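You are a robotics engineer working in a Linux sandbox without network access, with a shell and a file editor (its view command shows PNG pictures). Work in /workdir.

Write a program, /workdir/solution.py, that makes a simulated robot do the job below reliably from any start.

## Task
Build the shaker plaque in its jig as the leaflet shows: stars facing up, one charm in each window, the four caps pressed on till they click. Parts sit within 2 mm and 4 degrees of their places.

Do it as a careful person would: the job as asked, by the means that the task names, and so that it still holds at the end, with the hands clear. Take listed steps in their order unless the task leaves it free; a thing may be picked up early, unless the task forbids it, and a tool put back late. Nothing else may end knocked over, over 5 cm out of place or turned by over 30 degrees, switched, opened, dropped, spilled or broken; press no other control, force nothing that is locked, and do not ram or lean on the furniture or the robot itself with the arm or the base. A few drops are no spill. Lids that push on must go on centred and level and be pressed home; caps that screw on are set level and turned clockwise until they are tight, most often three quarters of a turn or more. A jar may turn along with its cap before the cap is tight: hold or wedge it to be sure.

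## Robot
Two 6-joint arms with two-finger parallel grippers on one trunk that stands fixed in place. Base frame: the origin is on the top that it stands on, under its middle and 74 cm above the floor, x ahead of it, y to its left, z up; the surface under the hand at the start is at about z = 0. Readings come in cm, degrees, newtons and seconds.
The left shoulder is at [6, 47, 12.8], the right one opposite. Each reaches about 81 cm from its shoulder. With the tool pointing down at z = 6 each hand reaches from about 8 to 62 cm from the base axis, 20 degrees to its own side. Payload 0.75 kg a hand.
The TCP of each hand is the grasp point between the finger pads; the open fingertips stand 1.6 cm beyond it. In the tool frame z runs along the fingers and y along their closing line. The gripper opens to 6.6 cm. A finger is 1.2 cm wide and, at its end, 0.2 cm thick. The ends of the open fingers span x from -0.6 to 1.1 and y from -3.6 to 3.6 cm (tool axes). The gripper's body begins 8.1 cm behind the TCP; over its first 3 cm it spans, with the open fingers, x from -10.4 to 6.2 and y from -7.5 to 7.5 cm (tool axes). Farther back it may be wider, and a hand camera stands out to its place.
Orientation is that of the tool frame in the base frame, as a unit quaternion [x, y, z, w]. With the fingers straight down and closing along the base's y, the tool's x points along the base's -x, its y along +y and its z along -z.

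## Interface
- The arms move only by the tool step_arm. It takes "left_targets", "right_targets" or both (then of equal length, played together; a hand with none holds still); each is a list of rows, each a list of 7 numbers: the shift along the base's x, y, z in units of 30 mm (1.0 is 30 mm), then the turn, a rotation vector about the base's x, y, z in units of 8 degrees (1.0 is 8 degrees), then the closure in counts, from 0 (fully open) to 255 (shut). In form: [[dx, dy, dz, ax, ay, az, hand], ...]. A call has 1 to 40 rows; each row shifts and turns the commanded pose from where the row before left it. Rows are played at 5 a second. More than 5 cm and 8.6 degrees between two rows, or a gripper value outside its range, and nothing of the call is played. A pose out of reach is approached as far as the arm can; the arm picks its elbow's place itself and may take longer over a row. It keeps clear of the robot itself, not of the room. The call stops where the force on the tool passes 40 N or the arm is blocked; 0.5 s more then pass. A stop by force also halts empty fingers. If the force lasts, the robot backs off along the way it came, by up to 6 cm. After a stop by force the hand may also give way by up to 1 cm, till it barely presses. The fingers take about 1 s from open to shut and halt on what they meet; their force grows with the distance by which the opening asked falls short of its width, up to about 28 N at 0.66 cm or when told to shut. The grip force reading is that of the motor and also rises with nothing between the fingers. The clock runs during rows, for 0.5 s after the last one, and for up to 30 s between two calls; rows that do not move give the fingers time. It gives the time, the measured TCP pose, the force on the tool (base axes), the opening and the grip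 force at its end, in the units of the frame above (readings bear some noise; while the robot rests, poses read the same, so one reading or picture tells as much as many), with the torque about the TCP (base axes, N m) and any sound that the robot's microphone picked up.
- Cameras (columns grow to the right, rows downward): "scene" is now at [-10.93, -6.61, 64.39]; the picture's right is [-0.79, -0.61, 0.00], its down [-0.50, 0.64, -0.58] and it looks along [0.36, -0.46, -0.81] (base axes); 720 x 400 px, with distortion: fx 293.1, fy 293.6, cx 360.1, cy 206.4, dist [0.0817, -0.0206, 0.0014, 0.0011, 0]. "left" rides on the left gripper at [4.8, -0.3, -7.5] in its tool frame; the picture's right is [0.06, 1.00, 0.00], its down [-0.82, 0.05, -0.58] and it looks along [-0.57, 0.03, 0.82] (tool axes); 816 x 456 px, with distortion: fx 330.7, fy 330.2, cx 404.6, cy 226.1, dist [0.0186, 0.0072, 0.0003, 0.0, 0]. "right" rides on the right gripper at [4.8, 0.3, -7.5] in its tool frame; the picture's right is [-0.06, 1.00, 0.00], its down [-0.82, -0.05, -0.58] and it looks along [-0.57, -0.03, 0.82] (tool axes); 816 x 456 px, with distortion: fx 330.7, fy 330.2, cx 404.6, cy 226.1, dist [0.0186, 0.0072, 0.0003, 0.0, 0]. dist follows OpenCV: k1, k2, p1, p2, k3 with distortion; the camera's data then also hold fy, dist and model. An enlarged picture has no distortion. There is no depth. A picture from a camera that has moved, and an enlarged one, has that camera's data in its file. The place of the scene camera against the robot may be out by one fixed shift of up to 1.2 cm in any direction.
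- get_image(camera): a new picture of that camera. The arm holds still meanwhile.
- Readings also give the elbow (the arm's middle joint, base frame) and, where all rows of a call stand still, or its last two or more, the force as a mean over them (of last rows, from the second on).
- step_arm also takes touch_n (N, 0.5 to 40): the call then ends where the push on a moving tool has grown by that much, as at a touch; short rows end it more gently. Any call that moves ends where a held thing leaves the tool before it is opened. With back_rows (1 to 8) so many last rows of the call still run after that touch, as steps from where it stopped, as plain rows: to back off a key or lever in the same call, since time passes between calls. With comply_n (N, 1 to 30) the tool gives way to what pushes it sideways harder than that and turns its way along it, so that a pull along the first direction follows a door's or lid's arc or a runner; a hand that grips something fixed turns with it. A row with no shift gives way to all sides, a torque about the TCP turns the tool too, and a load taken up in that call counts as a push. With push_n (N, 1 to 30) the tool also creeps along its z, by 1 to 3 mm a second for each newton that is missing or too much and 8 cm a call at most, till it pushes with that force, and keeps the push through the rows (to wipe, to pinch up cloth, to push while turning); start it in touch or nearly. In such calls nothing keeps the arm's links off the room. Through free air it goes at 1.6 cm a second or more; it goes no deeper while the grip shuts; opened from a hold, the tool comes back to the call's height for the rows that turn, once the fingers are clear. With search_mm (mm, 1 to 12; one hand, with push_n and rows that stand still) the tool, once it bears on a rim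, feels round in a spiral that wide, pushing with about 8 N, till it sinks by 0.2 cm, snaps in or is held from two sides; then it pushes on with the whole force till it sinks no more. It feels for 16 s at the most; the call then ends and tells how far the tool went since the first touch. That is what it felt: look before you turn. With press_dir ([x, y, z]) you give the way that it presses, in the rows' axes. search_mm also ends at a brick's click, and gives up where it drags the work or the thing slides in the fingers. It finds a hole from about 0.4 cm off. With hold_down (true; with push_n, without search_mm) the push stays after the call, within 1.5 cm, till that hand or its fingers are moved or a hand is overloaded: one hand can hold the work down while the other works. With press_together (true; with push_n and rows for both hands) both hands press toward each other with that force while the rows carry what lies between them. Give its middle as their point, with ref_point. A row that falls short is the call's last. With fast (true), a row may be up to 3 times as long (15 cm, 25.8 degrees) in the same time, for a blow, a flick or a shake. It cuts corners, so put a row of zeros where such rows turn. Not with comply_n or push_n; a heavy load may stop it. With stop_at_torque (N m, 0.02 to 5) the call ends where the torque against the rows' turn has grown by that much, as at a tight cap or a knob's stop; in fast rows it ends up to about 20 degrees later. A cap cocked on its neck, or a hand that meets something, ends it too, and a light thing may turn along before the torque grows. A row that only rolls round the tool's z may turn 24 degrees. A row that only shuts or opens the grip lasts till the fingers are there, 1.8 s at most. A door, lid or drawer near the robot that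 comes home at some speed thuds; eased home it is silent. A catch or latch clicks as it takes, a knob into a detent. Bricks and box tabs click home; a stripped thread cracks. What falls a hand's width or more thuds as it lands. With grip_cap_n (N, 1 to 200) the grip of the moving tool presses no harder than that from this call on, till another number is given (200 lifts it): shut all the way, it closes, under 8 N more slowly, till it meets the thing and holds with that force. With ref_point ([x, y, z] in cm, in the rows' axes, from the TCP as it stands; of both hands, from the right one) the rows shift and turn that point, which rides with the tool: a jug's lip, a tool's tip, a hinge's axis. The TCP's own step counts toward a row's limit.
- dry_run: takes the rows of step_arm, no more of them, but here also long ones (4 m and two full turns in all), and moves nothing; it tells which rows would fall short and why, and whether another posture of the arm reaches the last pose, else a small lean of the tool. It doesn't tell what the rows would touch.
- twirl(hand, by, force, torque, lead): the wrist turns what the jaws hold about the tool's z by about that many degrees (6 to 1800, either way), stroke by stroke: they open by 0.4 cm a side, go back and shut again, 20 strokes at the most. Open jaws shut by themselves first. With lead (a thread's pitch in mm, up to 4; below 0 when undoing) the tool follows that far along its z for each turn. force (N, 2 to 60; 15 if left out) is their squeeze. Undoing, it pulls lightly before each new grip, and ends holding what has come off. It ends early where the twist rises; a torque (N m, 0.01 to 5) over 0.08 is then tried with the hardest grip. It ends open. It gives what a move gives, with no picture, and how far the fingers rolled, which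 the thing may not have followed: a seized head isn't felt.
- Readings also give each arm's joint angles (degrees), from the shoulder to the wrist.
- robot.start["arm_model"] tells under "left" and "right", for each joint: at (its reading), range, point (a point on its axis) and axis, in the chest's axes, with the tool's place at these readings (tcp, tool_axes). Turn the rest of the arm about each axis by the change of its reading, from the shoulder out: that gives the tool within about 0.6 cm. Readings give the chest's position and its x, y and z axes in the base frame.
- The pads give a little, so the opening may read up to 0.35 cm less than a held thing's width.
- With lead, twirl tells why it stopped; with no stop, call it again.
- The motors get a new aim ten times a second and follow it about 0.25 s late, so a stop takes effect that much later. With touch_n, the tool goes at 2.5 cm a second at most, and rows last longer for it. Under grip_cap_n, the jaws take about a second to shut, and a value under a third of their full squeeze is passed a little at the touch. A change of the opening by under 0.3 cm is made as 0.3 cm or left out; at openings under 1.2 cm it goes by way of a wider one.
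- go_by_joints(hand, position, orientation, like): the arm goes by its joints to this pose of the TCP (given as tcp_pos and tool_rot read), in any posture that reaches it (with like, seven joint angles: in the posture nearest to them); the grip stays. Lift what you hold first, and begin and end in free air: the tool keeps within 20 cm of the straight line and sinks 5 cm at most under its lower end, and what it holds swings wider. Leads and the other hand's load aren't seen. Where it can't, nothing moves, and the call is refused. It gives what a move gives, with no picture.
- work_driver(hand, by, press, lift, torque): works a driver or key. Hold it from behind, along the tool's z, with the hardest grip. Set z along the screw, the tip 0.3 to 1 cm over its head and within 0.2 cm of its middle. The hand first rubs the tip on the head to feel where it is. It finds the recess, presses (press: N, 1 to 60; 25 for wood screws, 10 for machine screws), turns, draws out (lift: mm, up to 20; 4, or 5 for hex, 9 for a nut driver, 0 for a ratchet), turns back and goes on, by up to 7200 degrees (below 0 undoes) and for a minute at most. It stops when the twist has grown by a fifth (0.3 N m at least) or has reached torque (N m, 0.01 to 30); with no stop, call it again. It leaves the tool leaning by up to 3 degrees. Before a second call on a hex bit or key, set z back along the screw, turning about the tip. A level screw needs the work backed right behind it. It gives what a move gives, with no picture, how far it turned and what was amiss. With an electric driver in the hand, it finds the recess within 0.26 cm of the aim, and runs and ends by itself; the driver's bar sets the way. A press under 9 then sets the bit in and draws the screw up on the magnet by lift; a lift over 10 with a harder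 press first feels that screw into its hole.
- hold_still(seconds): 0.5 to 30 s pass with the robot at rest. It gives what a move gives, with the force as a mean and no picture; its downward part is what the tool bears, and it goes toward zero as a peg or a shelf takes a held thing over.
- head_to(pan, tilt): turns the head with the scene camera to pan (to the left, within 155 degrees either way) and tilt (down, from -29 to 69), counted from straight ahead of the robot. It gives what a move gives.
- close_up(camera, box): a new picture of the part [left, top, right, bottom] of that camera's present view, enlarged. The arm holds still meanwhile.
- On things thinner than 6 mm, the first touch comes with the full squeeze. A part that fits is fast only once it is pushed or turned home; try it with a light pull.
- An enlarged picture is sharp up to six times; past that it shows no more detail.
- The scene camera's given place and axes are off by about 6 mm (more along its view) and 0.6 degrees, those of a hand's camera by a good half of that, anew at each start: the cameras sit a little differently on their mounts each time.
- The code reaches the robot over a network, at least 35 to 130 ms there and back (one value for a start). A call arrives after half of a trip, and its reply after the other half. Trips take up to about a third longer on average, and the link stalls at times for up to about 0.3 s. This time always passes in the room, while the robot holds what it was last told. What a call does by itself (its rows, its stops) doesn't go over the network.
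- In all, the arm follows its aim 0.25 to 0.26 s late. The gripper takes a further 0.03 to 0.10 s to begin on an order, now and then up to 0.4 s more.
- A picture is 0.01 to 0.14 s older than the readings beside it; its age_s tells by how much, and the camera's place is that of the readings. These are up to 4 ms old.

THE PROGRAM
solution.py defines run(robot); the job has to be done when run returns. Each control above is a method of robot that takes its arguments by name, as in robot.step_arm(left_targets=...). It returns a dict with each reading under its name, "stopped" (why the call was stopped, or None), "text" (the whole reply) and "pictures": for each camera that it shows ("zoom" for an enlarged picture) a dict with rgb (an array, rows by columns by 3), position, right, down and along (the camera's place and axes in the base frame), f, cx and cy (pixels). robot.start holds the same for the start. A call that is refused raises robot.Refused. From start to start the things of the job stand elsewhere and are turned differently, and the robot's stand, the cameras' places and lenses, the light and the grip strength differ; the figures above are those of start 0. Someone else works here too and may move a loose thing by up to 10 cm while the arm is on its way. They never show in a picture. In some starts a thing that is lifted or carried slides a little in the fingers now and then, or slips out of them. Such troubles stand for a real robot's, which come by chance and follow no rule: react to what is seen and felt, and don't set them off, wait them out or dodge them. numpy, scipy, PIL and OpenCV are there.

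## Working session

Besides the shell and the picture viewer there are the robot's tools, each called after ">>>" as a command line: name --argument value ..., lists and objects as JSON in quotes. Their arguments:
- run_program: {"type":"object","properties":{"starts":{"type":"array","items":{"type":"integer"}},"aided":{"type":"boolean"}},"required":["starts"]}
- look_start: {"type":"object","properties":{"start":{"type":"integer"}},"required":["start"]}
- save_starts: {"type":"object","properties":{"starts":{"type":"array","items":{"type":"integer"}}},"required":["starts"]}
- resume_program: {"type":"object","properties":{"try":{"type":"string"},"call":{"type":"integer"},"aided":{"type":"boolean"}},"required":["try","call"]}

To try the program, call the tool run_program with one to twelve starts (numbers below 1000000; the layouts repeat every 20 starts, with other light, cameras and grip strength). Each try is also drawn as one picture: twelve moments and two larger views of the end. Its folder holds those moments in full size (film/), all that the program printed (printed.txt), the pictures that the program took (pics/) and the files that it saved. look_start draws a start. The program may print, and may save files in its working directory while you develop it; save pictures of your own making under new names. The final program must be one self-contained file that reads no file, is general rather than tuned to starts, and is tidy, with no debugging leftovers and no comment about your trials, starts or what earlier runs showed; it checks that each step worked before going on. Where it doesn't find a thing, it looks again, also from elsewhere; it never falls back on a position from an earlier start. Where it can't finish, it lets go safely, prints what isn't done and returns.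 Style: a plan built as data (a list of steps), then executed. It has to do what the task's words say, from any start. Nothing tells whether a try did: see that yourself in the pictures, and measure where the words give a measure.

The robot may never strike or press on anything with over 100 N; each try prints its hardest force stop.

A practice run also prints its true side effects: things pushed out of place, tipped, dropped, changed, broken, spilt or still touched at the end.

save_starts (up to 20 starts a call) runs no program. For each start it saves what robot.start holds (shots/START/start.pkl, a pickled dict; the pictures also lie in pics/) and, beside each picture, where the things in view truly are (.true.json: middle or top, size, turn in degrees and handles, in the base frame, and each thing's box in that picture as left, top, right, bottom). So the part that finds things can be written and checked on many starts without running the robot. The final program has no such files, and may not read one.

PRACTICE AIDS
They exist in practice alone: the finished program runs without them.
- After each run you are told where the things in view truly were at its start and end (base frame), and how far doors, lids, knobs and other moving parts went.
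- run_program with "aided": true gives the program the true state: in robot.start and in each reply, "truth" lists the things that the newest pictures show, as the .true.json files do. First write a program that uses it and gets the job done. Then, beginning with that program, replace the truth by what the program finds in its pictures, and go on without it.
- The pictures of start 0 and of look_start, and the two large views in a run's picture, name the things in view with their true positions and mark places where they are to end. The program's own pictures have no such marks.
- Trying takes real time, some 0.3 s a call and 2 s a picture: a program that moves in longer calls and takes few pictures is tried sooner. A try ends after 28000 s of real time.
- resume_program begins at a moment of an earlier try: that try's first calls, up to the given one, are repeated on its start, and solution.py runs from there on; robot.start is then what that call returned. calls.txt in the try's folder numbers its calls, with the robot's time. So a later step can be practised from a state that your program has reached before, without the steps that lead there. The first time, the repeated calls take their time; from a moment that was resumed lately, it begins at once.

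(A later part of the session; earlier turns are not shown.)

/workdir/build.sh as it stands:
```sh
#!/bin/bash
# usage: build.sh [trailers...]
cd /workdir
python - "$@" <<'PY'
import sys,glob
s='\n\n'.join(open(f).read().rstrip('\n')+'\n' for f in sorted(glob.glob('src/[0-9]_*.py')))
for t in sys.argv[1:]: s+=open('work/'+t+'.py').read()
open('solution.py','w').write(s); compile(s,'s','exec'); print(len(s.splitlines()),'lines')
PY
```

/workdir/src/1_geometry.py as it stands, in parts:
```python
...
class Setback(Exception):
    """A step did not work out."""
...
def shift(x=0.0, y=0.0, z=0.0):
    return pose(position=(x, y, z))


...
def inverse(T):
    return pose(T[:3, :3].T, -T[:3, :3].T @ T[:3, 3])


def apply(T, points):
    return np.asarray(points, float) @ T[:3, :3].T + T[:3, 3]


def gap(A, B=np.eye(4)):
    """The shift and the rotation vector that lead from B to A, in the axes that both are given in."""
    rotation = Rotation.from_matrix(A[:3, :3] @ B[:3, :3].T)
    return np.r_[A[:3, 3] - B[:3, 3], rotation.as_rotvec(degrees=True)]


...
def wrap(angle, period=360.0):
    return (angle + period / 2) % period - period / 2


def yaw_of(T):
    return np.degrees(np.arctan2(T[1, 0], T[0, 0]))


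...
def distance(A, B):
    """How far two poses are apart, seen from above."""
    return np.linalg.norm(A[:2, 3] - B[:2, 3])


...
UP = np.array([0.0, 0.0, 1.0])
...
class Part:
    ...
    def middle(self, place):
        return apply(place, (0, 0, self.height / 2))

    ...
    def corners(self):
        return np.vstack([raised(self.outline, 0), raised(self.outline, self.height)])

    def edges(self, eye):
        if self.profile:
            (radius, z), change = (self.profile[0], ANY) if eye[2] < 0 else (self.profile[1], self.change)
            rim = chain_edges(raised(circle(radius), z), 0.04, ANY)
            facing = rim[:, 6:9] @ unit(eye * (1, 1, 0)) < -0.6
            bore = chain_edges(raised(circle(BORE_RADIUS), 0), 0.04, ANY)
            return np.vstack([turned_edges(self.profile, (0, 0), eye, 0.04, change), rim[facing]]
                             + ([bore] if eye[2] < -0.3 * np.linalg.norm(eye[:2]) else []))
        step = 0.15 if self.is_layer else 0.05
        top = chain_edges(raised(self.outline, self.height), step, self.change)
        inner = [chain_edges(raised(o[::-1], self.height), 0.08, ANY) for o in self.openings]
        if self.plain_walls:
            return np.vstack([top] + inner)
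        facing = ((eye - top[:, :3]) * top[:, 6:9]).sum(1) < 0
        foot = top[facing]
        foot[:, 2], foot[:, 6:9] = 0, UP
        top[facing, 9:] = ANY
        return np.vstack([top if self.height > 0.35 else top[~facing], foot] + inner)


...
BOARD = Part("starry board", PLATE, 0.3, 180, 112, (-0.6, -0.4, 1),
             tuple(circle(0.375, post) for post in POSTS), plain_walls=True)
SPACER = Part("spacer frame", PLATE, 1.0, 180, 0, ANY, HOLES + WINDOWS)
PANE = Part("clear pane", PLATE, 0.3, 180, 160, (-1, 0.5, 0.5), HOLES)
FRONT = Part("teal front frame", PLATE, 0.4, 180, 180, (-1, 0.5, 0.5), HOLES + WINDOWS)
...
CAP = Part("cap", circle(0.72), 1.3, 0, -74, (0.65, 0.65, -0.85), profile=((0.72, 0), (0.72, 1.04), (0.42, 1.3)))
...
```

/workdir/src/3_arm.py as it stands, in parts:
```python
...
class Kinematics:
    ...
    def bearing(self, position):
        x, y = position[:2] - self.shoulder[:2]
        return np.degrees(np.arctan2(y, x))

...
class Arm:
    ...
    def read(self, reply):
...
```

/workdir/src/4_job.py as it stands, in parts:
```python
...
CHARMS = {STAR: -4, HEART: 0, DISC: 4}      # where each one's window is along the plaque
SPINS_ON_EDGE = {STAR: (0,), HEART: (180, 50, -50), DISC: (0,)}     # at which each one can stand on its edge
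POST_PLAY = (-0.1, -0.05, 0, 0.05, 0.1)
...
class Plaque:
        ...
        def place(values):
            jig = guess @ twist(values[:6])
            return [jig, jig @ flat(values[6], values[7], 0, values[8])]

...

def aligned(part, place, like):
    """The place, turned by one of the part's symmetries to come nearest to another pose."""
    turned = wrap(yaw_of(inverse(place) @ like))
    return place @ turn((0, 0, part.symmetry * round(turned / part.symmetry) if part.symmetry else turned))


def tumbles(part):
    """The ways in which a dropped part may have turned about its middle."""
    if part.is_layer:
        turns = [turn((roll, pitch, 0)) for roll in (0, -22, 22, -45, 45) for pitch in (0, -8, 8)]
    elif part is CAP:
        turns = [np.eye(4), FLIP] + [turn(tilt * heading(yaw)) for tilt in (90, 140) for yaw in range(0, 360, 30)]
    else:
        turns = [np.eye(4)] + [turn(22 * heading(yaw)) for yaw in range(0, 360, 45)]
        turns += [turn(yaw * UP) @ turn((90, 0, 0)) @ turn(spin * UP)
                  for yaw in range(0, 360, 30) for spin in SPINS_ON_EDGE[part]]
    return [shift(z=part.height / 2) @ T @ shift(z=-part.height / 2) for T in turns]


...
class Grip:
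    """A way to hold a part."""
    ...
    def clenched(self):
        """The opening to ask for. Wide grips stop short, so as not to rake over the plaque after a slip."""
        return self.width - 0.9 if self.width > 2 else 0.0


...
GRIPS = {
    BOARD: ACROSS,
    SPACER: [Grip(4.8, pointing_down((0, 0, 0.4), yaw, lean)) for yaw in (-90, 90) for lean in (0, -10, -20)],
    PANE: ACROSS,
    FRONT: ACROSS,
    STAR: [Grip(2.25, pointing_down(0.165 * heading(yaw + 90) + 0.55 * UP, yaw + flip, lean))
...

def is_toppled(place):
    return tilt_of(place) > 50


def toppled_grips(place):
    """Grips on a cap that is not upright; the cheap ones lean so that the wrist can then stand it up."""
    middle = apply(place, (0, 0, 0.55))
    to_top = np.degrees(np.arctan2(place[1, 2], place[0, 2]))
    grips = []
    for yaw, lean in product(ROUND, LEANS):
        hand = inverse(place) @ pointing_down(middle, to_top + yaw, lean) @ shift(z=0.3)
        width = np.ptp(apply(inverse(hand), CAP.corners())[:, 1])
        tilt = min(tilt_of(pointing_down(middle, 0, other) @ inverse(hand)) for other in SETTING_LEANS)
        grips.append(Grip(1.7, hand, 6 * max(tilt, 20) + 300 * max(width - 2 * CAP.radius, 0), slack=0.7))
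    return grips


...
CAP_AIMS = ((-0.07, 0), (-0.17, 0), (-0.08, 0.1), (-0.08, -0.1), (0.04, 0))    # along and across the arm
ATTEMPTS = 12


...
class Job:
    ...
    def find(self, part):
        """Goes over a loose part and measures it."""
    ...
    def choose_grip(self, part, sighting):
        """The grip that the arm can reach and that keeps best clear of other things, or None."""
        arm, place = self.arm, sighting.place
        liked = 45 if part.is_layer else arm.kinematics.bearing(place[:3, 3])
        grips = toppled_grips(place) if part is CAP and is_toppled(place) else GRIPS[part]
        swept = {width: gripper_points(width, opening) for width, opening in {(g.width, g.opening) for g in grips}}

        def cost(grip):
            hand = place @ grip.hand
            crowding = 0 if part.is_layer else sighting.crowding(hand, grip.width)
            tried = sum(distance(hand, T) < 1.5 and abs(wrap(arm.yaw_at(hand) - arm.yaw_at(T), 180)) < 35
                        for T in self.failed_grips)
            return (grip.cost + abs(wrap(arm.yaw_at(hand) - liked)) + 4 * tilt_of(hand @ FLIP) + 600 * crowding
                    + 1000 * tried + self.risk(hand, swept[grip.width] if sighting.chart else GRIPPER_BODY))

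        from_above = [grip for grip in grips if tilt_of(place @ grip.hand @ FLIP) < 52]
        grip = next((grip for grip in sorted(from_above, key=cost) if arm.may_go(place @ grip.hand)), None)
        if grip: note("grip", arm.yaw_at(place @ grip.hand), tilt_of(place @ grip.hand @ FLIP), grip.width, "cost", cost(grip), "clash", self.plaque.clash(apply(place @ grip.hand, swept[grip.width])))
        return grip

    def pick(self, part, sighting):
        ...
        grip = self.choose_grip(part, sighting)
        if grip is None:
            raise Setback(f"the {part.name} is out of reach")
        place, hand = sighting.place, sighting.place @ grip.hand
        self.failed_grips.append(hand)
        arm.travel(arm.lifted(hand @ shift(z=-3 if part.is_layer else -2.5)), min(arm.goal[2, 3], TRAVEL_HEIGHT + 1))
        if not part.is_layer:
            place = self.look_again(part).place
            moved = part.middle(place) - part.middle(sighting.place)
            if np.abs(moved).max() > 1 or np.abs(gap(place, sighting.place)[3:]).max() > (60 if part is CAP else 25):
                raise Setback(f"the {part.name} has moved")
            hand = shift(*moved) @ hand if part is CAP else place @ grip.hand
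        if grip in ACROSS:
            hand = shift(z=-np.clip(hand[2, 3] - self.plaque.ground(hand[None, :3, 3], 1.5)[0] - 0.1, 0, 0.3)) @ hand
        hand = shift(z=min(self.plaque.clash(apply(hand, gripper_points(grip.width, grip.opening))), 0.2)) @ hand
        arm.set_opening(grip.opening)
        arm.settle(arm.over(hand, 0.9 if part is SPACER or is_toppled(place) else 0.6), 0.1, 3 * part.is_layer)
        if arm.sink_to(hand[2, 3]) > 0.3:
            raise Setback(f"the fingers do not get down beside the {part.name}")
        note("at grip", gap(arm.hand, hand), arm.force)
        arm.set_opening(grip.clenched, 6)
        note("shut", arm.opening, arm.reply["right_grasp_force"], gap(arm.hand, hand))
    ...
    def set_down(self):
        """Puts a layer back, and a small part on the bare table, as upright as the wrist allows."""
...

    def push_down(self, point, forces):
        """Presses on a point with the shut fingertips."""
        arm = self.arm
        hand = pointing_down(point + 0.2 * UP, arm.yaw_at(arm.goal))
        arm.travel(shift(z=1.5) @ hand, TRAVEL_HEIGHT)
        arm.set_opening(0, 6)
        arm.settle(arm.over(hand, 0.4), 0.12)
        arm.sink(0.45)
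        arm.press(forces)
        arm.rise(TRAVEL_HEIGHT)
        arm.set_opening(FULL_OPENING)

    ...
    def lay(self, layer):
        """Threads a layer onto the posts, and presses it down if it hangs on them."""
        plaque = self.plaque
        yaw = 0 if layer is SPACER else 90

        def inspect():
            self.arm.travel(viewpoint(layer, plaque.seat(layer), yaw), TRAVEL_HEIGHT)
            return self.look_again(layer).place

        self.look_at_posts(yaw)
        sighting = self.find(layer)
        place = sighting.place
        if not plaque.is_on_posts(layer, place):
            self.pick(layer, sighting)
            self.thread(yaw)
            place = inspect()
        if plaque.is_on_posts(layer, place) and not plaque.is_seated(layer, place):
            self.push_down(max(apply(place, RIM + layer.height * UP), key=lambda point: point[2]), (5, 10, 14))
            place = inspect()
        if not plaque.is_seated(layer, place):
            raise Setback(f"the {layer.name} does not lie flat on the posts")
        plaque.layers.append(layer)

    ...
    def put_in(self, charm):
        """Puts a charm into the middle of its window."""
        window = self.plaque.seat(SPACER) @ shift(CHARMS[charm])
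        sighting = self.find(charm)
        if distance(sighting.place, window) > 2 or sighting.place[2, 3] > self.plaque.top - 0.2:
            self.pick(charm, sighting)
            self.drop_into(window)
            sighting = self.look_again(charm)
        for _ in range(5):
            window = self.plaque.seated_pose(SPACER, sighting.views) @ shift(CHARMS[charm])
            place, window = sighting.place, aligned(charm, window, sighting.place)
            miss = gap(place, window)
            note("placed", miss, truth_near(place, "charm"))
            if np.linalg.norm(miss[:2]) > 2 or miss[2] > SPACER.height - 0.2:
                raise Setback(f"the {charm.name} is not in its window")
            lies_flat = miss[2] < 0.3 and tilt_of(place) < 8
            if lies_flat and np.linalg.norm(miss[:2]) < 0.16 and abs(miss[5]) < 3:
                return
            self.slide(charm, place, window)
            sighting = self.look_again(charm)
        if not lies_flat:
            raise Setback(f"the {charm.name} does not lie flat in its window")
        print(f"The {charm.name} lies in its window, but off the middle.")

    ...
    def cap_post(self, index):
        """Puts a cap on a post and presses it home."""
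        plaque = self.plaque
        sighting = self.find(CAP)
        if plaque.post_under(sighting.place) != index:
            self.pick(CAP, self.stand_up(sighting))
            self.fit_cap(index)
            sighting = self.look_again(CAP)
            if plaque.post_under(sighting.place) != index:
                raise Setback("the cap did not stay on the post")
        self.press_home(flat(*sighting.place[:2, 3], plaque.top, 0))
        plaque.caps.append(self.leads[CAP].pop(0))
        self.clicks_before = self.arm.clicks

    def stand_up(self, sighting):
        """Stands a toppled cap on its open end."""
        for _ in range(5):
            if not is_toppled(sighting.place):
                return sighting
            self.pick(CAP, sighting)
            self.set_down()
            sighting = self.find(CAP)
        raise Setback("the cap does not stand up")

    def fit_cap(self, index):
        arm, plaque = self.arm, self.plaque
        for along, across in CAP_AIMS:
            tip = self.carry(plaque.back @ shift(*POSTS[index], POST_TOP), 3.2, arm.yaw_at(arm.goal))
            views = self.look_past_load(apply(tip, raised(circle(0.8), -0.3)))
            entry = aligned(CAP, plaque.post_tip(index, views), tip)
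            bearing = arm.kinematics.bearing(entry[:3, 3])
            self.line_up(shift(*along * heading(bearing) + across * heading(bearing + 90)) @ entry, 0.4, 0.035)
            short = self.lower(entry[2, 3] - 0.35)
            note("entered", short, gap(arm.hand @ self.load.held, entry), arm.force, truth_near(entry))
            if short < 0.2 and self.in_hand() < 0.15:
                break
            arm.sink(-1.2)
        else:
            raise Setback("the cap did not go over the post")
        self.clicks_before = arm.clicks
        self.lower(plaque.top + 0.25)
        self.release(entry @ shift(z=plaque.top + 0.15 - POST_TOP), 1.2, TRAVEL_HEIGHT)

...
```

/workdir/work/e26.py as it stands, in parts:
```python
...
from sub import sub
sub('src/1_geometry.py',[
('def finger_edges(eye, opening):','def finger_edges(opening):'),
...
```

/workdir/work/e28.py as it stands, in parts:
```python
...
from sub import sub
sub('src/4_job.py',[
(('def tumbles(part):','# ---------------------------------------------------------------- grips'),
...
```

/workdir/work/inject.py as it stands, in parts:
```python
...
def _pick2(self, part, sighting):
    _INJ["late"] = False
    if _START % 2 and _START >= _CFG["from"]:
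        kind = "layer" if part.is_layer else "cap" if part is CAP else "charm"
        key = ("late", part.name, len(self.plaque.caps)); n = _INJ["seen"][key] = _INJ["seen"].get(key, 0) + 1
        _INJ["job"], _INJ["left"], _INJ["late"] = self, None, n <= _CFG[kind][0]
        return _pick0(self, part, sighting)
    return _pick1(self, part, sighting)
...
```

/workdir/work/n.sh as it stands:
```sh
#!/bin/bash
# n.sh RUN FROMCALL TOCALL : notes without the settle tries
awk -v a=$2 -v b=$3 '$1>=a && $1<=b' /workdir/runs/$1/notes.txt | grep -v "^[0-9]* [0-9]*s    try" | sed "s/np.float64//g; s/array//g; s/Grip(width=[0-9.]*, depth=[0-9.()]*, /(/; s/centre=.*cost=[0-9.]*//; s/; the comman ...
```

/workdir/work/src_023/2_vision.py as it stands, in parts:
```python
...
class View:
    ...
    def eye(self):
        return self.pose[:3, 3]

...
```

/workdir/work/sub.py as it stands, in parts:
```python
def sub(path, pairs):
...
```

```bash
cd /workdir && cat > work/e29.py <<'EOF'
import sys; sys.path.insert(0,'work')
from sub import sub
sub('src/1_geometry.py',[
('''        step = 0.15 if self.is_layer else 0.05
''','''        if eye[2] < 0:
            mirrored = self.edges(eye * (1, 1, -1) + self.height * UP)
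            mirrored[:, 2], mirrored[:, 8] = self.height - mirrored[:, 2], -mirrored[:, 8]
            return mirrored
        step = 0.15 if self.is_layer else 0.05
'''),
])
sub('src/4_job.py',[
('HEART: (180, 50, -50)','HEART: (180, 47, -47)'),
('for yaw in range(0, 360, 30) for spin in','for yaw in range(0, 180, 20) for spin in'),
('return self.width - 0.9 if self.width > 2 else 0.0','return self.width - self.slack - 0.55 if self.width > 2 else 0.0'),
('''def toppled_grips(place):
    """Grips on a cap that is not upright;''','''def toppled_grips(part, place):
    """Grips on a part that is not upright;'''),
('''        width = np.ptp(apply(inverse(hand), CAP.corners())[:, 1])
''','''        width = np.ptp(apply(inverse(hand), part.corners())[:, 1])
        excess = max(width - 2 * part.radius, 0)
'''),
('''Grip(1.7, hand, 6 * max(tilt, 20) + 300 * max(width - 2 * CAP.radius, 0), slack=0.7)''',
 '''Grip(width - excess + 0.26, hand, 6 * max(tilt, 20) + 300 * excess, slack=0.7)'''),
('''        liked = 45 if part.is_layer else arm.kinematics.bearing(place[:3, 3])
        grips = toppled_grips(place) if part is CAP and is_toppled(place) else GRIPS[part]
''','''        liked = arm.kinematics.bearing(place[:3, 3])
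        if part.is_layer:
            liked = THREADING_YAW[part] + wrap(yaw_of(place) - yaw_of(self.plaque.jig), 180)
        grips = toppled_grips(part, place) if is_toppled(place) and not part.is_layer else GRIPS[part]
'''),
('''            moved = part.middle(place) - part.middle(sighting.place)
            if np.abs(moved).max() > 1 or np.abs(gap(place, sighting.place)[3:]).max() > (60 if part is CAP else 25):
                raise Setback(f"the {part.name} has moved")
            hand = shift(*moved) @ hand if part is CAP else place @ grip.hand
''','''            moved = part.middle(place) - part.middle(sighting.place)
            roughly = part is CAP or is_toppled(place)
            if np.abs(moved).max() > 1 or np.abs(gap(place, sighting.place)[3:]).max() > (60 if roughly else 25):
                raise Setback(f"the {part.name} has moved")
            hand = shift(*moved) @ hand if roughly else place @ grip.hand
'''),
('''ATTEMPTS = 12
''','''THREADING_YAW = {BOARD: 90, SPACER: 0, PANE: 90, FRONT: 90}
ATTEMPTS = 12
'''),
('''        plaque = self.plaque
        yaw = 0 if layer is SPACER else 90
''','''        plaque, yaw = self.plaque, THREADING_YAW[layer]
'''),
('''            self.pick(charm, sighting)
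''','''            self.pick(charm, self.stand_up(charm, sighting))
'''),
('''        sighting = self.find(charm)
        if distance(sighting.place, window) > 2 or sighting.place[2, 3] > self.plaque.top - 0.2:
''','''        sighting = self.find(charm)
        if not is_in_window(sighting.place, window):
'''),
('''            if np.linalg.norm(miss[:2]) > 2 or miss[2] > SPACER.height - 0.2:
''','''            if not is_in_window(place, window):
'''),
('''def toppled_grips(''','''def is_in_window(place, window):
    return distance(place, window) < 2 and place[2, 3] < window[2, 3] + SPACER.height - 0.2 and not is_toppled(place)


def toppled_grips('''),
('self.stand_up(sighting)','self.stand_up(CAP, sighting)'),
(('''    def stand_up(self, sighting):''','''    def fit_cap('''),''),
('''    def push_down(''','''    def stand_up(self, part, sighting):
        """Brings a toppled cap onto its open end, or a charm that stands on edge onto its face."""
        for _ in range(5):
            if not is_toppled(sighting.place):
                return sighting
            self.pick(part, sighting)
            self.set_down()
            sighting = self.find(part)
        raise Setback(f"the {part.name} does not come upright")

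    def push_down('''),
])
# is_toppled and is_in_window belong with the plaque
s=open('src/4_job.py').read()
a=s.index('def is_toppled'); b=s.index('def toppled_grips'); blk=s[a:b]; s=s[:a]+s[b:]
s=s.replace('def aligned(',blk+'def aligned(',1); open('src/4_job.py','w').write(s)
EOF
python work/e29.py; grep "=====" runs/027_start1039/notes.txt | sed -n 7,10p; echo "027_start1039 5_132 6" > work/resume.txt; ./build.sh dev resume; cd work; python q17.py 027_start1039 | head -5
```

```text
103 167s ===== 4 lay spacer frame t 166.80
113 177s ===== 5 put_in star charm t 177.40
132 212s ===== 5 put_in star charm t 212.10
221 353s ===== 5 put_in star charm t 352.80
1912 lines
027_start1039 136 star  old 0.36 | new (array([0.93]), array([ 21.68, -12.52,   0.7 ]), 91) (array([ 21.9 , -12.13,   0.7 ]), 60) truth ([21.6, -11.8, 1.1], 90) 1.0s
027_start1039 142 star  old 0.38 | new (array([0.96]), array([ 21.74, -12.51,   0.68]), 91) (array([ 21.97, -12.13,   0.68]), 60) truth ([21.6, -11.8, 1.1], 90) 1.1s
027_start1039 153 star  old 0.24 | new (array([0.37]), array([39.13,  9.61,  0.01]), 20) None truth ([21.6, -11.8, 1.1], 90) 1.1s
027_start1039 157 star  old 0.39 | new (array([0.94]), array([ 21.73, -12.55,   0.75]), 90) (array([ 21.96, -12.16,   0.75]), 60) truth ([21.6, -11.8, 1.1], 90) 1.1s
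027_start1039 165 star  old 0.36 | new (array([0.4]), array([30.51,  4.51,  1.12]), 85) None truth ([21.6, -11.8, 1.1], 90) 1.1sTraceback (most recent call last):
  File "/workdir/work/q17.py", line 22, in <module>
    print(run,i,part.name[:5],'old',m[4],'| new',a and (a[3],a[5],round(a[7])),s and (part.middle(s.place),round(np.degrees(np.arctan2(s.place[1,2],s.place[0,2])))),'truth',c and (c['centre'],c.get('tilt')),f'{t:.1f}s',flush=True)
    ~~~~~^^^^^^^^^^^^^^^^^^^^^^^^^^^^^^^^^^^^^^^^^^^^^^^^^^^^^^^^^^^^^^^^^^^^^^^^^^^^^^^^^^^^^^^^^^^^^^^^^^^^^^^^^^^^^^^^^^^^^^^^^^^^^^^^^^^^^^^^^^^^^^^^^^^^^^^^^^^^^^^^^^^^^^^^^^^^^^^^^^^^^^^^^^^^^^^^^^^^^^^^^^^^^^^^^^^^^^^^^^^^^
BrokenPipeError: [Errno 32] Broken pipe
Exception ignored on flushing sys.stdout:
BrokenPipeError: [Errno 32] Broken pipe
```

>>> resume_program --try "027_start1039" --call 132 --aided true

```text
start 1039: the program ran to its end; ended at 324 s after 60 calls; force stops 0; side effects: none; picture: runs/028_start1039/film.png
truly, at the start (base frame, cm): starry backing board middle [38.9, -23.2, 1.6], turned -90.0 degrees; thick spacer frame middle [20.9, -43.8, 1.9], turned -90.0 degrees; clear pane middle [29.9, -43.7, 1.6], turned -90.0 degrees; teal front frame middle [38.9, -44.6, 1.6], turned -91.0 degrees; yellow star charm middle [10.5, 1.1, 0.5], turned -145.0 degrees; red heart charm middle [15.5, -3.9, 0.5], turned -63.0 degrees; pink disc charm middle [25.1, -2.4, 0.5], turned 70.0 degrees; brass press cap middle [20.9, -7.2, 0.7], turned -151.0 degrees; brass press cap middle [17.3, -16.7, 0.7], turned 179.0 degrees; brass press cap middle [15.7, -9.8, 0.7], turned 146.0 degrees; brass press cap middle [43.9, -33.3, 0.7], turned 11.0 degrees; keeper bar middle [38.9, 49.7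, 0.5], turned -90.0 degrees; orange dotty washi roll middle [29.9, 44.3, 0.8], turned 127.0 degrees; washi stand leaflet middle [58.3, 29.8, 13.3], turned -90.0 degrees; iron stand base middle [28.9, 29.7, 5.1], turned -90.0 degrees; wooden spindle middle [39.9, 20.8, 3.7], turned 90.0 degrees
truly, at the end (base frame, cm): starry backing board middle [27.9, -23.2, 2.2], turned -90.0 degrees; thick spacer frame middle [27.9, -23.3, 2.8], turned -90.0 degrees; clear pane middle [29.9, -43.7, 1.6], turned -90.0 degrees; teal front frame middle [38.9, -44.6, 1.6], turned -91.0 degrees; yellow star charm middle [28.1, -19.3, 2.8], turned -90.0 degrees; red heart charm middle [15.5, -3.9, 0.5], turned -63.0 degrees; pink disc charm middle [25.1, -2.4, 0.5], turned 70.0 degrees; brass press cap middle [20.9, -7.2, 0.7], turned -151.0 degrees; brass press cap middle [17.3, -16.7, 0.7], turned 179.0 degrees; brass press cap middle [15.7, -9.8, 0.7], turned 146.0 degrees; brass press cap middle [43.9, -33.3, 0.7], turned 11.0 degrees; keeper bar middle [38.9, 49.7, 0.5], turned -90.0 degrees; orange dotty washi roll middle [29.9, 44.3, 0.8], turned 127.0 degrees; teal dotty washi roll middle [29.9, 52.2, 0.8], turned -122.0 degrees; green dotty washi roll middle [21.9, 44.3, 0.8], turned -159.0 degrees; washi stand leaflet middle [58.3, 29.8, 13.3], turned -90.0 degrees
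The plaque is built.
```

```bash
cd /workdir && sed -i 's/if _START % 2 and _START >= _CFG\["from"\]:/if _CFG.get("late") and _START % 2 and _START >= _CFG["from"]:/' work/inject.py && echo '{"from":1000,"layer":(1,8,45),"charm":(2,10,45),"cap":(1,10,50),"seed":11}' > work/inject.txt; ./build.sh dev inject
```

```text
1955 lines
```

>>> run_program --starts '[1042,1045,1048,1051,1054,1057]' --aided true

```text
start 1042: the simulator could not run this start; take another

start 1045: the simulator could not run this start; take another

start 1048: the simulator could not run this start; take another

start 1051: the simulator could not run this start; take another

start 1054: the simulator could not run this start; take another

start 1057: the program ran to its end; ended at 674 s after 432 calls; force stops 0; side effects: none; picture: runs/029_start1057/film.png
truly, at the start (base frame, cm): starry backing board middle [43.9, -23.2, 1.6], turned -90.0 degrees; thick spacer frame middle [25.9, -43.8, 1.9], turned -90.0 degrees; clear pane middle [34.9, -44.0, 1.6], turned -86.0 degrees; teal front frame middle [44.6, -43.4, 1.6], turned -87.0 degrees; yellow star charm middle [21.5, -25.6, 0.5], turned -143.0 degrees; red heart charm middle [19.2, -12.3, 0.5], turned -84.0 degrees; pink disc charm middle [40.3, -2.0, 0.5], turned 117.0 degrees; brass press cap middle [30.2, -7.3, 0.7], turned -172.0 degrees; brass press cap middle [54.9, 1.8, 0.7], turned -34.0 degrees; brass press cap middle [38.1, -24.0, 0.7], turned 49.0 degrees; brass press cap middle [20.7, -17.9, 0.7], turned -173.0 degrees; orange dotty washi roll middle [34.9, 44.3, 0.8], turned 127.0 degrees; keeper bar middle [43.9, 49.7, 0.5], turned -90.0 degrees; teal dotty washi roll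 middle [34.9, 52.2, 0.8], turned -122.0 degrees; iron stand base middle [33.9, 29.7, 5.1], turned -90.0 degrees; washi stand leaflet middle [63.3, 29.8, 13.3], turned -90.0 degrees
truly, at the end (base frame, cm): starry backing board middle [32.8, -23.1, 2.2], turned -90.0 degrees; thick spacer frame middle [32.9, -23.3, 2.8], turned -90.0 degrees; clear pane middle [34.9, -44.0, 1.6], turned -86.0 degrees; teal front frame middle [44.6, -43.4, 1.6], turned -87.0 degrees; yellow star charm middle [33.2, -19.6, 2.8], turned -149.0 degrees; red heart charm middle [32.6, -23.4, 3.0], turned -139.0 degrees; pink disc charm middle [40.3, -2.0, 0.5], turned 117.0 degrees; brass press cap middle [30.2, -7.3, 0.7], turned -172.0 degrees; brass press cap middle [54.9, 1.8, 0.7], turned -34.0 degrees; brass press cap middle [38.1, -24.0, 0.7], turned 49.0 degrees; brass press cap middle [20.7, -17.9, 0.7], turned -173.0 degrees; orange dotty washi roll middle [34.9, 44.3, 0.8], turned 127.0 degrees; keeper bar middle [43.9, 49.7, 0.5], turned -90.0 degrees; teal dotty washi roll middle [34.9, 52.2, 0.8], turned -122.0 degrees; green dotty washi roll middle [26.9, 44.3, 0.8], turned -159.0 degrees; iron stand base middle [33.9, 29.7, 5.1], turned -90.0 degrees
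Setback: injected slip
Setback: injected slip
Setback: injected slip
The star charm lies in its window, but off the middle.
Setback: injected slip
Setback: the fingers do not get down beside the heart charm
Setback: the heart charm has moved
Setback: the heart charm has moved
Setback: the heart charm has moved
Setback: the heart charm has moved
Setback: the heart charm has moved
Setback: the heart charm has moved
Setback: the heart charm has moved
Setback: the heart charm has moved
Setback: the heart charm has moved
Setback: the heart charm has moved
Not done: put in the heart charm; put in the disc charm; check the charms; lay the clear pane; lay the front frame; press on cap 1; press on cap 2; press on cap 3; press on cap 4.
```

```bash
cd /workdir; ls runs | grep 029; ls runs/029_start1042 2>/dev/null | head; df -h /workdir | tail -1; du -sh runs; grep "SETBACK\|=====\|INJ" runs/029_start1057/notes.txt | sed -n 8,22p | cut -c1-100
```

```text
029_start1042
029_start1045
029_start1048
029_start1051
029_start1054
029_start1057
log.pkl
notes.txt
pics
printed.txt
solution.py
state0.pkl
state0_0.pkl
state1.pkl
state1_1.pkl
state2.pkl
/dev/vda        252G   18G   65G  22% /
16G	runs
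83 130s ===== 4 lay spacer frame t 129.60
107 172s INJECTED spacer frame [ 34.74 -23.97   5.86] 3.88
107 172s SETBACK injected slip
110 176s ===== 4 lay spacer frame t 176.00
145 216s ===== 5 put_in star charm t 215.70
167 243s INJECTED star charm [ 35.   -20.     5.42] 1.36
167 243s SETBACK injected slip
170 248s ===== 5 put_in star charm t 247.90
279 417s ===== 6 put_in heart charm t 416.90
303 451s INJECTED heart charm [ 34.82 -24.1    4.72] 1.15
303 451s SETBACK injected slip
306 456s ===== 6 put_in heart charm t 456.00
318 477s SETBACK the fingers do not get down beside the heart charm
321 482s ===== 6 put_in heart charm t 481.50
329 496s SETBACK the heart charm has moved
```

```bash
cd /workdir && for s in 1042 1045 1048 1051 1054; do echo "$s: $(tail -1 runs/029_start$s/notes.txt | cut -c1-110) | $(stat -c %y runs/029_start$s/notes.txt | cut -c12-19) | $(tail -2 runs/029_start$s/printed.txt | tr '\n' ' ' | cut -c1-150)"; done; work/n.sh 029_start1057 170 345 140 | grep -v "drag\|seated" | cut -c1-135
```

```text
1042: 593 928s    try [-0.   -0.06  0.03  0.07 -0.15  0.13] 0.07 | 04:15:16 | Setback: injected slip The disc charm lies in its window, but off the middle. 
1045: 694 1081s    try [-0.   -0.09 -0.14 -0.21  0.38 -0.14] 0.06 | 04:15:15 | Setback: injected slip Setback: injected slip 
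1048: 615 962s    drag [-0.01 -0.17  0.   -0.    0.   -0.23] [-0.72  0.58  0.    0.    0.    0.07] [ 3.5 -0.3 10.8]  | 04:15:10 | The heart charm lies in its window, but off the middle. Setback: injected slip 
1051: 691 1167s    try [-0.14  0.1   0.01 -0.18  0.14  0.24] 0.20 | 04:15:15 | Setback: the arm stopped: stopped in row 9 (right hand): the held thing left the tool; the commanded pose is now the measured one Setback: the teal fr
1054: 843 1348s    try [ 0.11 -0.2  -0.21 -0.9  -0.76 -0.53] 0.21 | 04:15:17 | Setback: injected slip Setback: the fingers do not get down beside the cap 
170 248s ===== 5 put_in star charm t 247.90
171 248s grip 55.25 0.00 2.25 cost 12.31 clash 0.45
174 251s measure star charm 0.84 [0.96] 21 [ 34.78 -20.13 2.7 ] 45.50 26.31
174 251s truth (([ 33.1, -19.8, 3.2]), {'tilt': 27})
174 251s placed [ 0.25 -0.54 0.42 -25.23 -7.1 -5.78] (([ 33.1, -19.8, 3.2]), {'tilt': 27})
189 278s measure star charm 0.86 [0.97] 18 [ 34.75 -20.11 2.77] 47.42 26.25
189 278s truth (([ 33.2, -19.8, 3.2]), {'tilt': 26})
189 278s placed [ 0.23 -0.52 0.48 -25.03 -7.54 -3.85] (([ 33.2, -19.8, 3.2]), {'tilt': 26})
205 306s measure star charm 0.88 [0.98] 1 [ 34.77 -19.84 2.35] 66.52 0.05
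205 306s placed [ 0.25 -0.22 0.05 0.07 0.14 12.37] (([ 33.3, -19.7, 2.8]), {'tilt': 0})
229 342s measure star charm 0.87 [0.98] 1 [ 34.69 -19.78 2.33] 66.64 0.05
229 342s placed [ 0.23 -0.23 0.04 0.06 0.15 12.38] (([ 33.2, -19.7, 2.8]), {'tilt': 0})
254 379s measure star charm 0.86 [0.98] 1 [ 34.71 -19.69 2.32] 66.51 0.04
254 379s placed [ 0.23 -0.23 0.04 0.06 0.14 12.37] (([ 33.2, -19.6, 2.8]), {'tilt': 0})
279 417s measure star charm 0.87 [0.98] 1 [ 34.67 -19.73 2.33] 66.51 0.05
279 417s ===== 6 put_in heart charm t 416.90
280 417s grip 92.00 0.00 2.08 cost 25.01 clash 0
283 421s measure heart charm 0.93 [0.96] 2 [ 20.89 -12.43 0.06] -83.95 0.01
284 421s grip 96.05 0.00 2.08 cost 29.36 clash 0
287 423s measure heart charm 0.92 [0.96] 2 [ 20.86 -12.44 0.07] -83.92 0.01
292 435s at grip [-0.02 -0.16 -0.06 -0.36 0.1 0.12] [ 0.3 -0.9 0.8]
293 437s shut 1.96 33.30 [-0.06 -0.19 -0.19 -0.69 0.25 0.04]
298 444s in hand heart charm [0.93] [-0.02 -0. 0.02 -0.04 0.03 0.03] 1.96
303 451s INJECTED heart charm [ 34.82 -24.1 4.72] 1.15
303 451s SETBACK injected slip
306 456s ===== 6 put_in heart charm t 456.00
307 456s grip 90.84 0.00 2.08 cost 52.39 clash 0.45
310 458s measure heart charm 0.61 [0.96] 66 [ 34.47 -24. 3.07] -138.58 89.90
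310 458s truth (([ 32.6, -23.4, 3. ]), {'tilt': 90})
311 458s grip 116.31 0.00 2.49 cost 868.58 clash 0.53
314 465s measure heart charm 0.60 [0.96] 1 [ 34.49 -24.01 3.03] -138.53 89.84
314 465s truth (([ 32.6, -23.4, 3. ]), {'tilt': 90})
318 477s SETBACK the fingers do not get down beside the heart charm
321 482s ===== 6 put_in heart charm t 481.50
322 482s grip 41.47 0.00 2.08 cost 1.86 clash 0.17
325 486s measure heart charm 0.49 [0.87] 19 [ 34.7 -23.76 3.12] 41.37 89.13
325 486s truth (([ 32.6, -23.4, 3. ]), {'tilt': 90})
326 486s grip 161.36 0.00 2.70 cost 887.66 clash 0.47
329 496s measure heart charm 0.59 [0.97] 8 [ 33.95 -23.3 3.03] 41.38 90.17
329 496s truth (([ 32.6, -23.4, 3. ]), {'tilt': 90})
329 496s SETBACK the heart charm has moved
332 504s ===== 6 put_in heart charm t 504.00
333 504s grip 41.38 0.00 2.08 cost 1.79 clash 0.17
336 510s measure heart charm 0.49 [0.76] 14 [ 34.02 -23.19 3.32] -139.42 91.09
336 510s truth (([ 32.6, -23.4, 3. ]), {'tilt': 90})
337 510s grip 25.60 0.00 1.72 cost 780.65 clash 0.29
340 516s measure heart charm 0.51 [0.96] 4 [ 33.8 -23.28 3.05] 40.92 89.82
340 516s truth (([ 32.6, -23.4, 3. ]), {'tilt': 90})
340 516s SETBACK the heart charm has moved
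343 524s ===== 6 put_in heart charm t 523.70
344 524s grip 40.92 0.00 2.08 cost 1001.16 clash 0.14
```

```bash
cd /workdir && cat > work/q18.py <<'EOF'
import glob,re
rows=[]
for f in sorted(glob.glob('runs/0[12]*_start*/notes.txt')):
    t0=None; part=''; last=''
    for l in open(f):
        w=l.split()
        if len(w)<3: continue
        if w[2]=='measure': part=w[3]
        if w[2]=='shut': t0=int(w[1][:-1]); last='lift'
        if w[2] in('in','try','entered','set'): last=w[2]
        if 'STOPPED' in l and 'left the tool' in l and t0: rows.append((part,int(w[1][:-1])-t0,last,f[5:18]))
import collections
print(len(rows)); 
for k in ('starry','spacer','clear','teal','star','heart','disc','cap'):
    print(k,sorted((t,l) for p,t,l,_ in rows if p==k))
EOF
python work/q18.py; work/n.sh 029_start1057 205 229 120 | grep drag; grep -h "SETBACK" runs/029_start10{42,45,48,51,54}/notes.txt | grep -v injected | cut -d' ' -f3- | cut -c1-70 | sort | uniq -c
```

```text
18
starry [(34, 'entered')]
spacer [(4, 'lift'), (4, 'lift'), (16, 'in')]
clear [(2, 'lift'), (8, 'in'), (16, 'entered'), (21, 'try'), (28, 'try')]
teal [(22, 'try')]
star [(5, 'lift'), (5, 'lift'), (6, 'lift')]
heart []
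disc [(5, 'lift'), (19, 'try')]
cap [(8, 'set'), (34, 'try'), (55, 'try')]
212 323s drag [ -0.25 0.21 0. 0. -0. -12.37] [0. 0. 0. 0. 0. 0.] [-1.3 -1.4 5.5] 3.14
213 324s drag [-0.2 0.13 0. 0. 0. -3.4 ] [-0.17 0.14 0. 0. 0. -8.66] [-0.5 -1.4 7.3] 3.14
214 325s drag [-0.18 0.11 0. 0. -0. -1.59] [ -0.31 0.24 0. 0. 0. -11.04] [ 0.4 -1.4 6.8] 3.14
215 326s drag [-0.16 0.09 0. 0. 0. 0.07] [ -0.43 0.32 0. 0. 0. -12.15] [ 0. -1.9 6.8] 3.13
216 327s drag [-0.2 0.08 0. 0. 0. 0.22] [ -0.54 0.38 0. 0. 0. -12.1 ] [ 0.2 -1.8 8.2] 3.13
217 328s drag [-0.19 0.07 0. 0. 0. 0.22] [ -0.68 0.43 0. 0. 0. -11.95] [ 1.9 -1.1 8.1] 3.13
218 329s drag [-0.18 0.06 0. 0. 0. 0.44] [ -0.82 0.48 0. 0. 0. -11.79] [ 3.3 -0.3 11.2] 3.12
219 330s drag [-0.17 0.06 0. 0. 0. 0.33] [ -0.95 0.52 0. 0. 0. -11.49] [ 3.2 -1. 8.9] 3.12
220 331s drag [-0.16 0.05 0. 0. 0. -0.14] [ -1.07 0.57 0. 0. 0. -11.26] [ 4.3 -0.2 8.6] 3.13
221 332s drag [-0.07 0.04 0. 0. 0. -0.15] [ -1.17 0.6 0. 0. 0. -11.36] [ 5.6 1.2 10.3] 3.11
222 333s drag [-0.06 0.04 0. 0. 0. -0.04] [ -1.22 0.63 0. 0. 0. -11.47] [4.7 0.6 8.6] 3.11
223 334s drag [-0.04 0.02 0. 0. 0. -0.04] [ -1.26 0.66 0. 0. 0. -11.5 ] [ 4.6 -0.3 9.1] 3.11
      4 SETBACK row 1 steps farther than a row can; nothing moved
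      1 SETBACK the arm stopped: stopped in row 9 (right hand): the held thing
      1 SETBACK the cap has moved
      1 SETBACK the disc charm is not where it should be
      1 SETBACK the fingers do not get down beside the cap
      1 SETBACK the teal front frame did not go over the posts
      5 SETBACK the teal front frame did not slide down the posts
```

```bash
cd /workdir && grep -l "steps farther" runs/0*/notes.txt; f=$(grep -l "steps farther" runs/029*/notes.txt | head -1); r=$(basename $(dirname $f)); c=$(grep "steps farther" $f | head -1 | cut -d' ' -f1); awk -v a=$((c-8)) -v b=$((c+8)) '$1>=a && $1<=b' $f | cut -c1-140; echo; c=$(grep "did not go over" runs/029_start1051/notes.txt | head -1 | cut -d' ' -f1); grep "SETBACK\|entered\|down\|shut\|in hand\|measure" runs/029_start1051/notes.txt | awk -v a=$((c-45)) '$1>=a' | sed "s/  */ /g" | cut -c1-125 | head -50
```

```text
runs/008_start0/notes.txt
runs/029_start1042/notes.txt
189 286s measure star charm 0.86 [0.96] 1 [ 28.19 -19.47   2.27] 41.48 0.11
189 286s seated [0.9] [-0.07  0.09 -0.08  0.01 -0.04 -0.07]
189 286s placed [  0.32  -0.3    0.03   0.09   0.09 -12.5 ] (array([ 28.3, -19.4,   2.8]), {'tilt': 0})
192 294s    try [ 0.02 -0.09 -0.03 -0.11  0.02  0.01] 0.09
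193 298s    try [-0.02  0.03  0.08 -0.11  0.02  0.12] 0.03
196 303s    drag [-0.34  0.31  0.   -0.    0.   12.5 ] [0. 0. 0. 0. 0. 0.] [-2.4 -1.7 10.7] 3.14
196 303s SETBACK row 1 steps farther than a row can; nothing moved
199 309s ===== 5 put_in star charm t 308.60
200 309s grip 41.48 0.00 2.25 cost 9.65 clash 0.48
203 310s measure star charm 0.86 [0.97] 2 [ 28.15 -19.55   2.35] 41.36 0.02
203 310s seated [0.94] [-0.01  0.1  -0.06 -0.01 -0.02 -0.02]
203 310s placed [  0.27  -0.33   0.08   0.07   0.07 -12.67] (array([ 28.2, -19.5,   2.8]), {'tilt': 0})

372 565s shut 4.89 24.40 [-0.16 0.08 -0.12 0.11 0.26 -0.02]
377 571s in hand teal front frame [0.89] [0.01 0.02 0.03 0.01 0.08 0.12] 4.89
379 574s SETBACK injected slip
389 582s measure teal front frame 0.77 [0.77] 1 [ 27.99 -23.06 4.78] 90.28 0.29
398 601s shut 4.89 24.50 [ 0.09 0.02 -0.03 -0.1 0.07 0.14]
403 604s in hand teal front frame [0.93] [ 0. -0.09 0.16 -1.09 0.17 -0.17] 4.89
413 631s in hand teal front frame [0.9] [-0. -0.01 0.01 -1.42 -0.06 0.02] 4.89
414 634s entered 0.30 [ 0.01 0.02 -0.04 -1.85 0.19 -0.23] [-1.6 -0.6 7. ]
414 634s SETBACK the teal front frame did not go over the posts
415 635s set down [ 39.92 -44.21 1.03] 91.54 2.41 0.00
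431 666s measure teal front frame 0.62 [0.9] 27 [ 39.96 -44.41 1.4 ] 89.81 18.11
438 684s shut 4.89 24.50 [-0.06 0.09 -0.05 0.15 0.23 -0.21]
443 690s in hand teal front frame [0.9] [ 0.01 -0.07 0.03 0.74 -1.04 1.01] 4.89
450 707s in hand teal front frame [0.91] [-0. -0.01 0. -1.32 0.27 -0.15] 4.89
452 711s entered 0.24 [ 0.02 -0.03 -0.11 -1.39 0.31 -0.3 ] [-1.9 -1.4 11.4]
455 713s in hand teal front frame [0.91] [ 0.02 0.02 -0.07 -5.3 1.2 -0.04] 4.89
455 713s down [ 0.19 0.12 0.8 -5.11 0.75 -0.03] [-2.4 -1.6 14. ]
455 713s SETBACK the teal front frame did not slide down the posts
456 714s set down [ 39.9 -44.21 1.21] 90.24 6.12 0.00
472 745s measure teal front frame 0.72 [0.99] 2 [ 39.82 -44.31 1.45] 90.94 0.20
481 765s shut 4.89 24.30 [ 0.04 -0.07 -0.09 -0.14 0.02 -0.03]
486 771s in hand teal front frame [0.9] [ 0. -0.01 -0.03 -0.03 -0.06 0.1 ] 4.89
496 798s in hand teal front frame [0.89] [ 0.02 0.02 -0.07 -1.11 0.21 0.14] 4.89
497 801s entered 0.14 [ 0.04 -0.01 -0.21 -1.42 0.31 0.19] [-1. -2.4 7.4]
500 802s in hand teal front frame [0.89] [-0.01 -0.02 0.02 -5.07 0.41 -0.01] 4.89
500 802s down [ 0.17 0.1 0.75 -5.29 0.25 -0.08] [-2.6 -3.1 15.6]
500 802s SETBACK the teal front frame did not slide down the posts
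501 804s set down [ 39.91 -44.38 1.2 ] 90.94 6.09 0.00
517 834s measure teal front frame 0.72 [0.99] 2 [ 39.98 -44.32 1.45] 90.82 0.20
525 850s shut 4.89 24.50 [-0.08 -0.01 -0.14 0.11 0.26 -0.31]
530 857s in hand teal front frame [0.9] [ 0. 0.03 -0.01 -0.05 -0.06 -0.07] 4.89
538 877s in hand teal front frame [0.9] [ 0. -0.02 -0.6 -4.7 0.5 -0.22] 4.89
540 882s entered -0.08 [ 0.1 0.07 -0.43 -4.62 0.34 -0.18] [-0.4 -1.3 1. ]
543 883s in hand teal front frame [0.89] [ 0.02 -0. 0.01 -6.41 0.35 0.19] 4.89
543 883s down [ 0.14 0.17 0.45 -6.34 0.11 -0.09] [-0.6 -2.7 12.2]
543 883s SETBACK the teal front frame did not slide down the posts
544 886s set down [ 39.9 -44.41 1.66] 90.96 11.29 0.00
560 917s measure teal front frame 0.64 [0.91] 24 [ 40.03 -44.38 1.4 ] 89.77 17.98
568 936s shut 4.89 24.90 [-0.05 -0.07 -0.03 -0.02 0.02 0.27]
573 943s in hand teal front frame [0.91] [ 0.01 -0.07 0.02 1.09 -0.75 0.9 ] 4.89
582 966s in hand teal front frame [0.89] [-0. -0. -0. -1.61 0.22 -0.11] 4.89
584 971s entered 0.08 [-0.03 -0.01 -0.27 -1.93 0.68 -0.05] [-1.6 -2.4 7.7]
587 972s in hand teal front frame [0.91] [ 0.01 0.01 -0.06 -5.43 1.17 0.05] 4.89
587 972s down [ 0.1 0.07 0.62 -5.68 1.34 -0.03] [-0.9 -2. 12.2]
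587 972s SETBACK the teal front frame did not slide down the posts
588 974s set down [ 39.91 -44.36 1.24] 90.65 5.89 0.00
605 1007s measure teal front frame 0.74 [0.99] 2 [ 39.95 -44.31 1.43] 91.18 0.20
613 1026s shut 4.89 24.40 [-0.06 -0.01 -0.09 0.11 0.25 0.06]
618 1032s in hand teal front frame [0.9] [ 0. -0.01 0.02 -0.06 0.01 0.05] 4.89
623 1048s STOPPED stopped in row 9 (right hand): the held thing left the tool; the commanded pose is now the measured one
```

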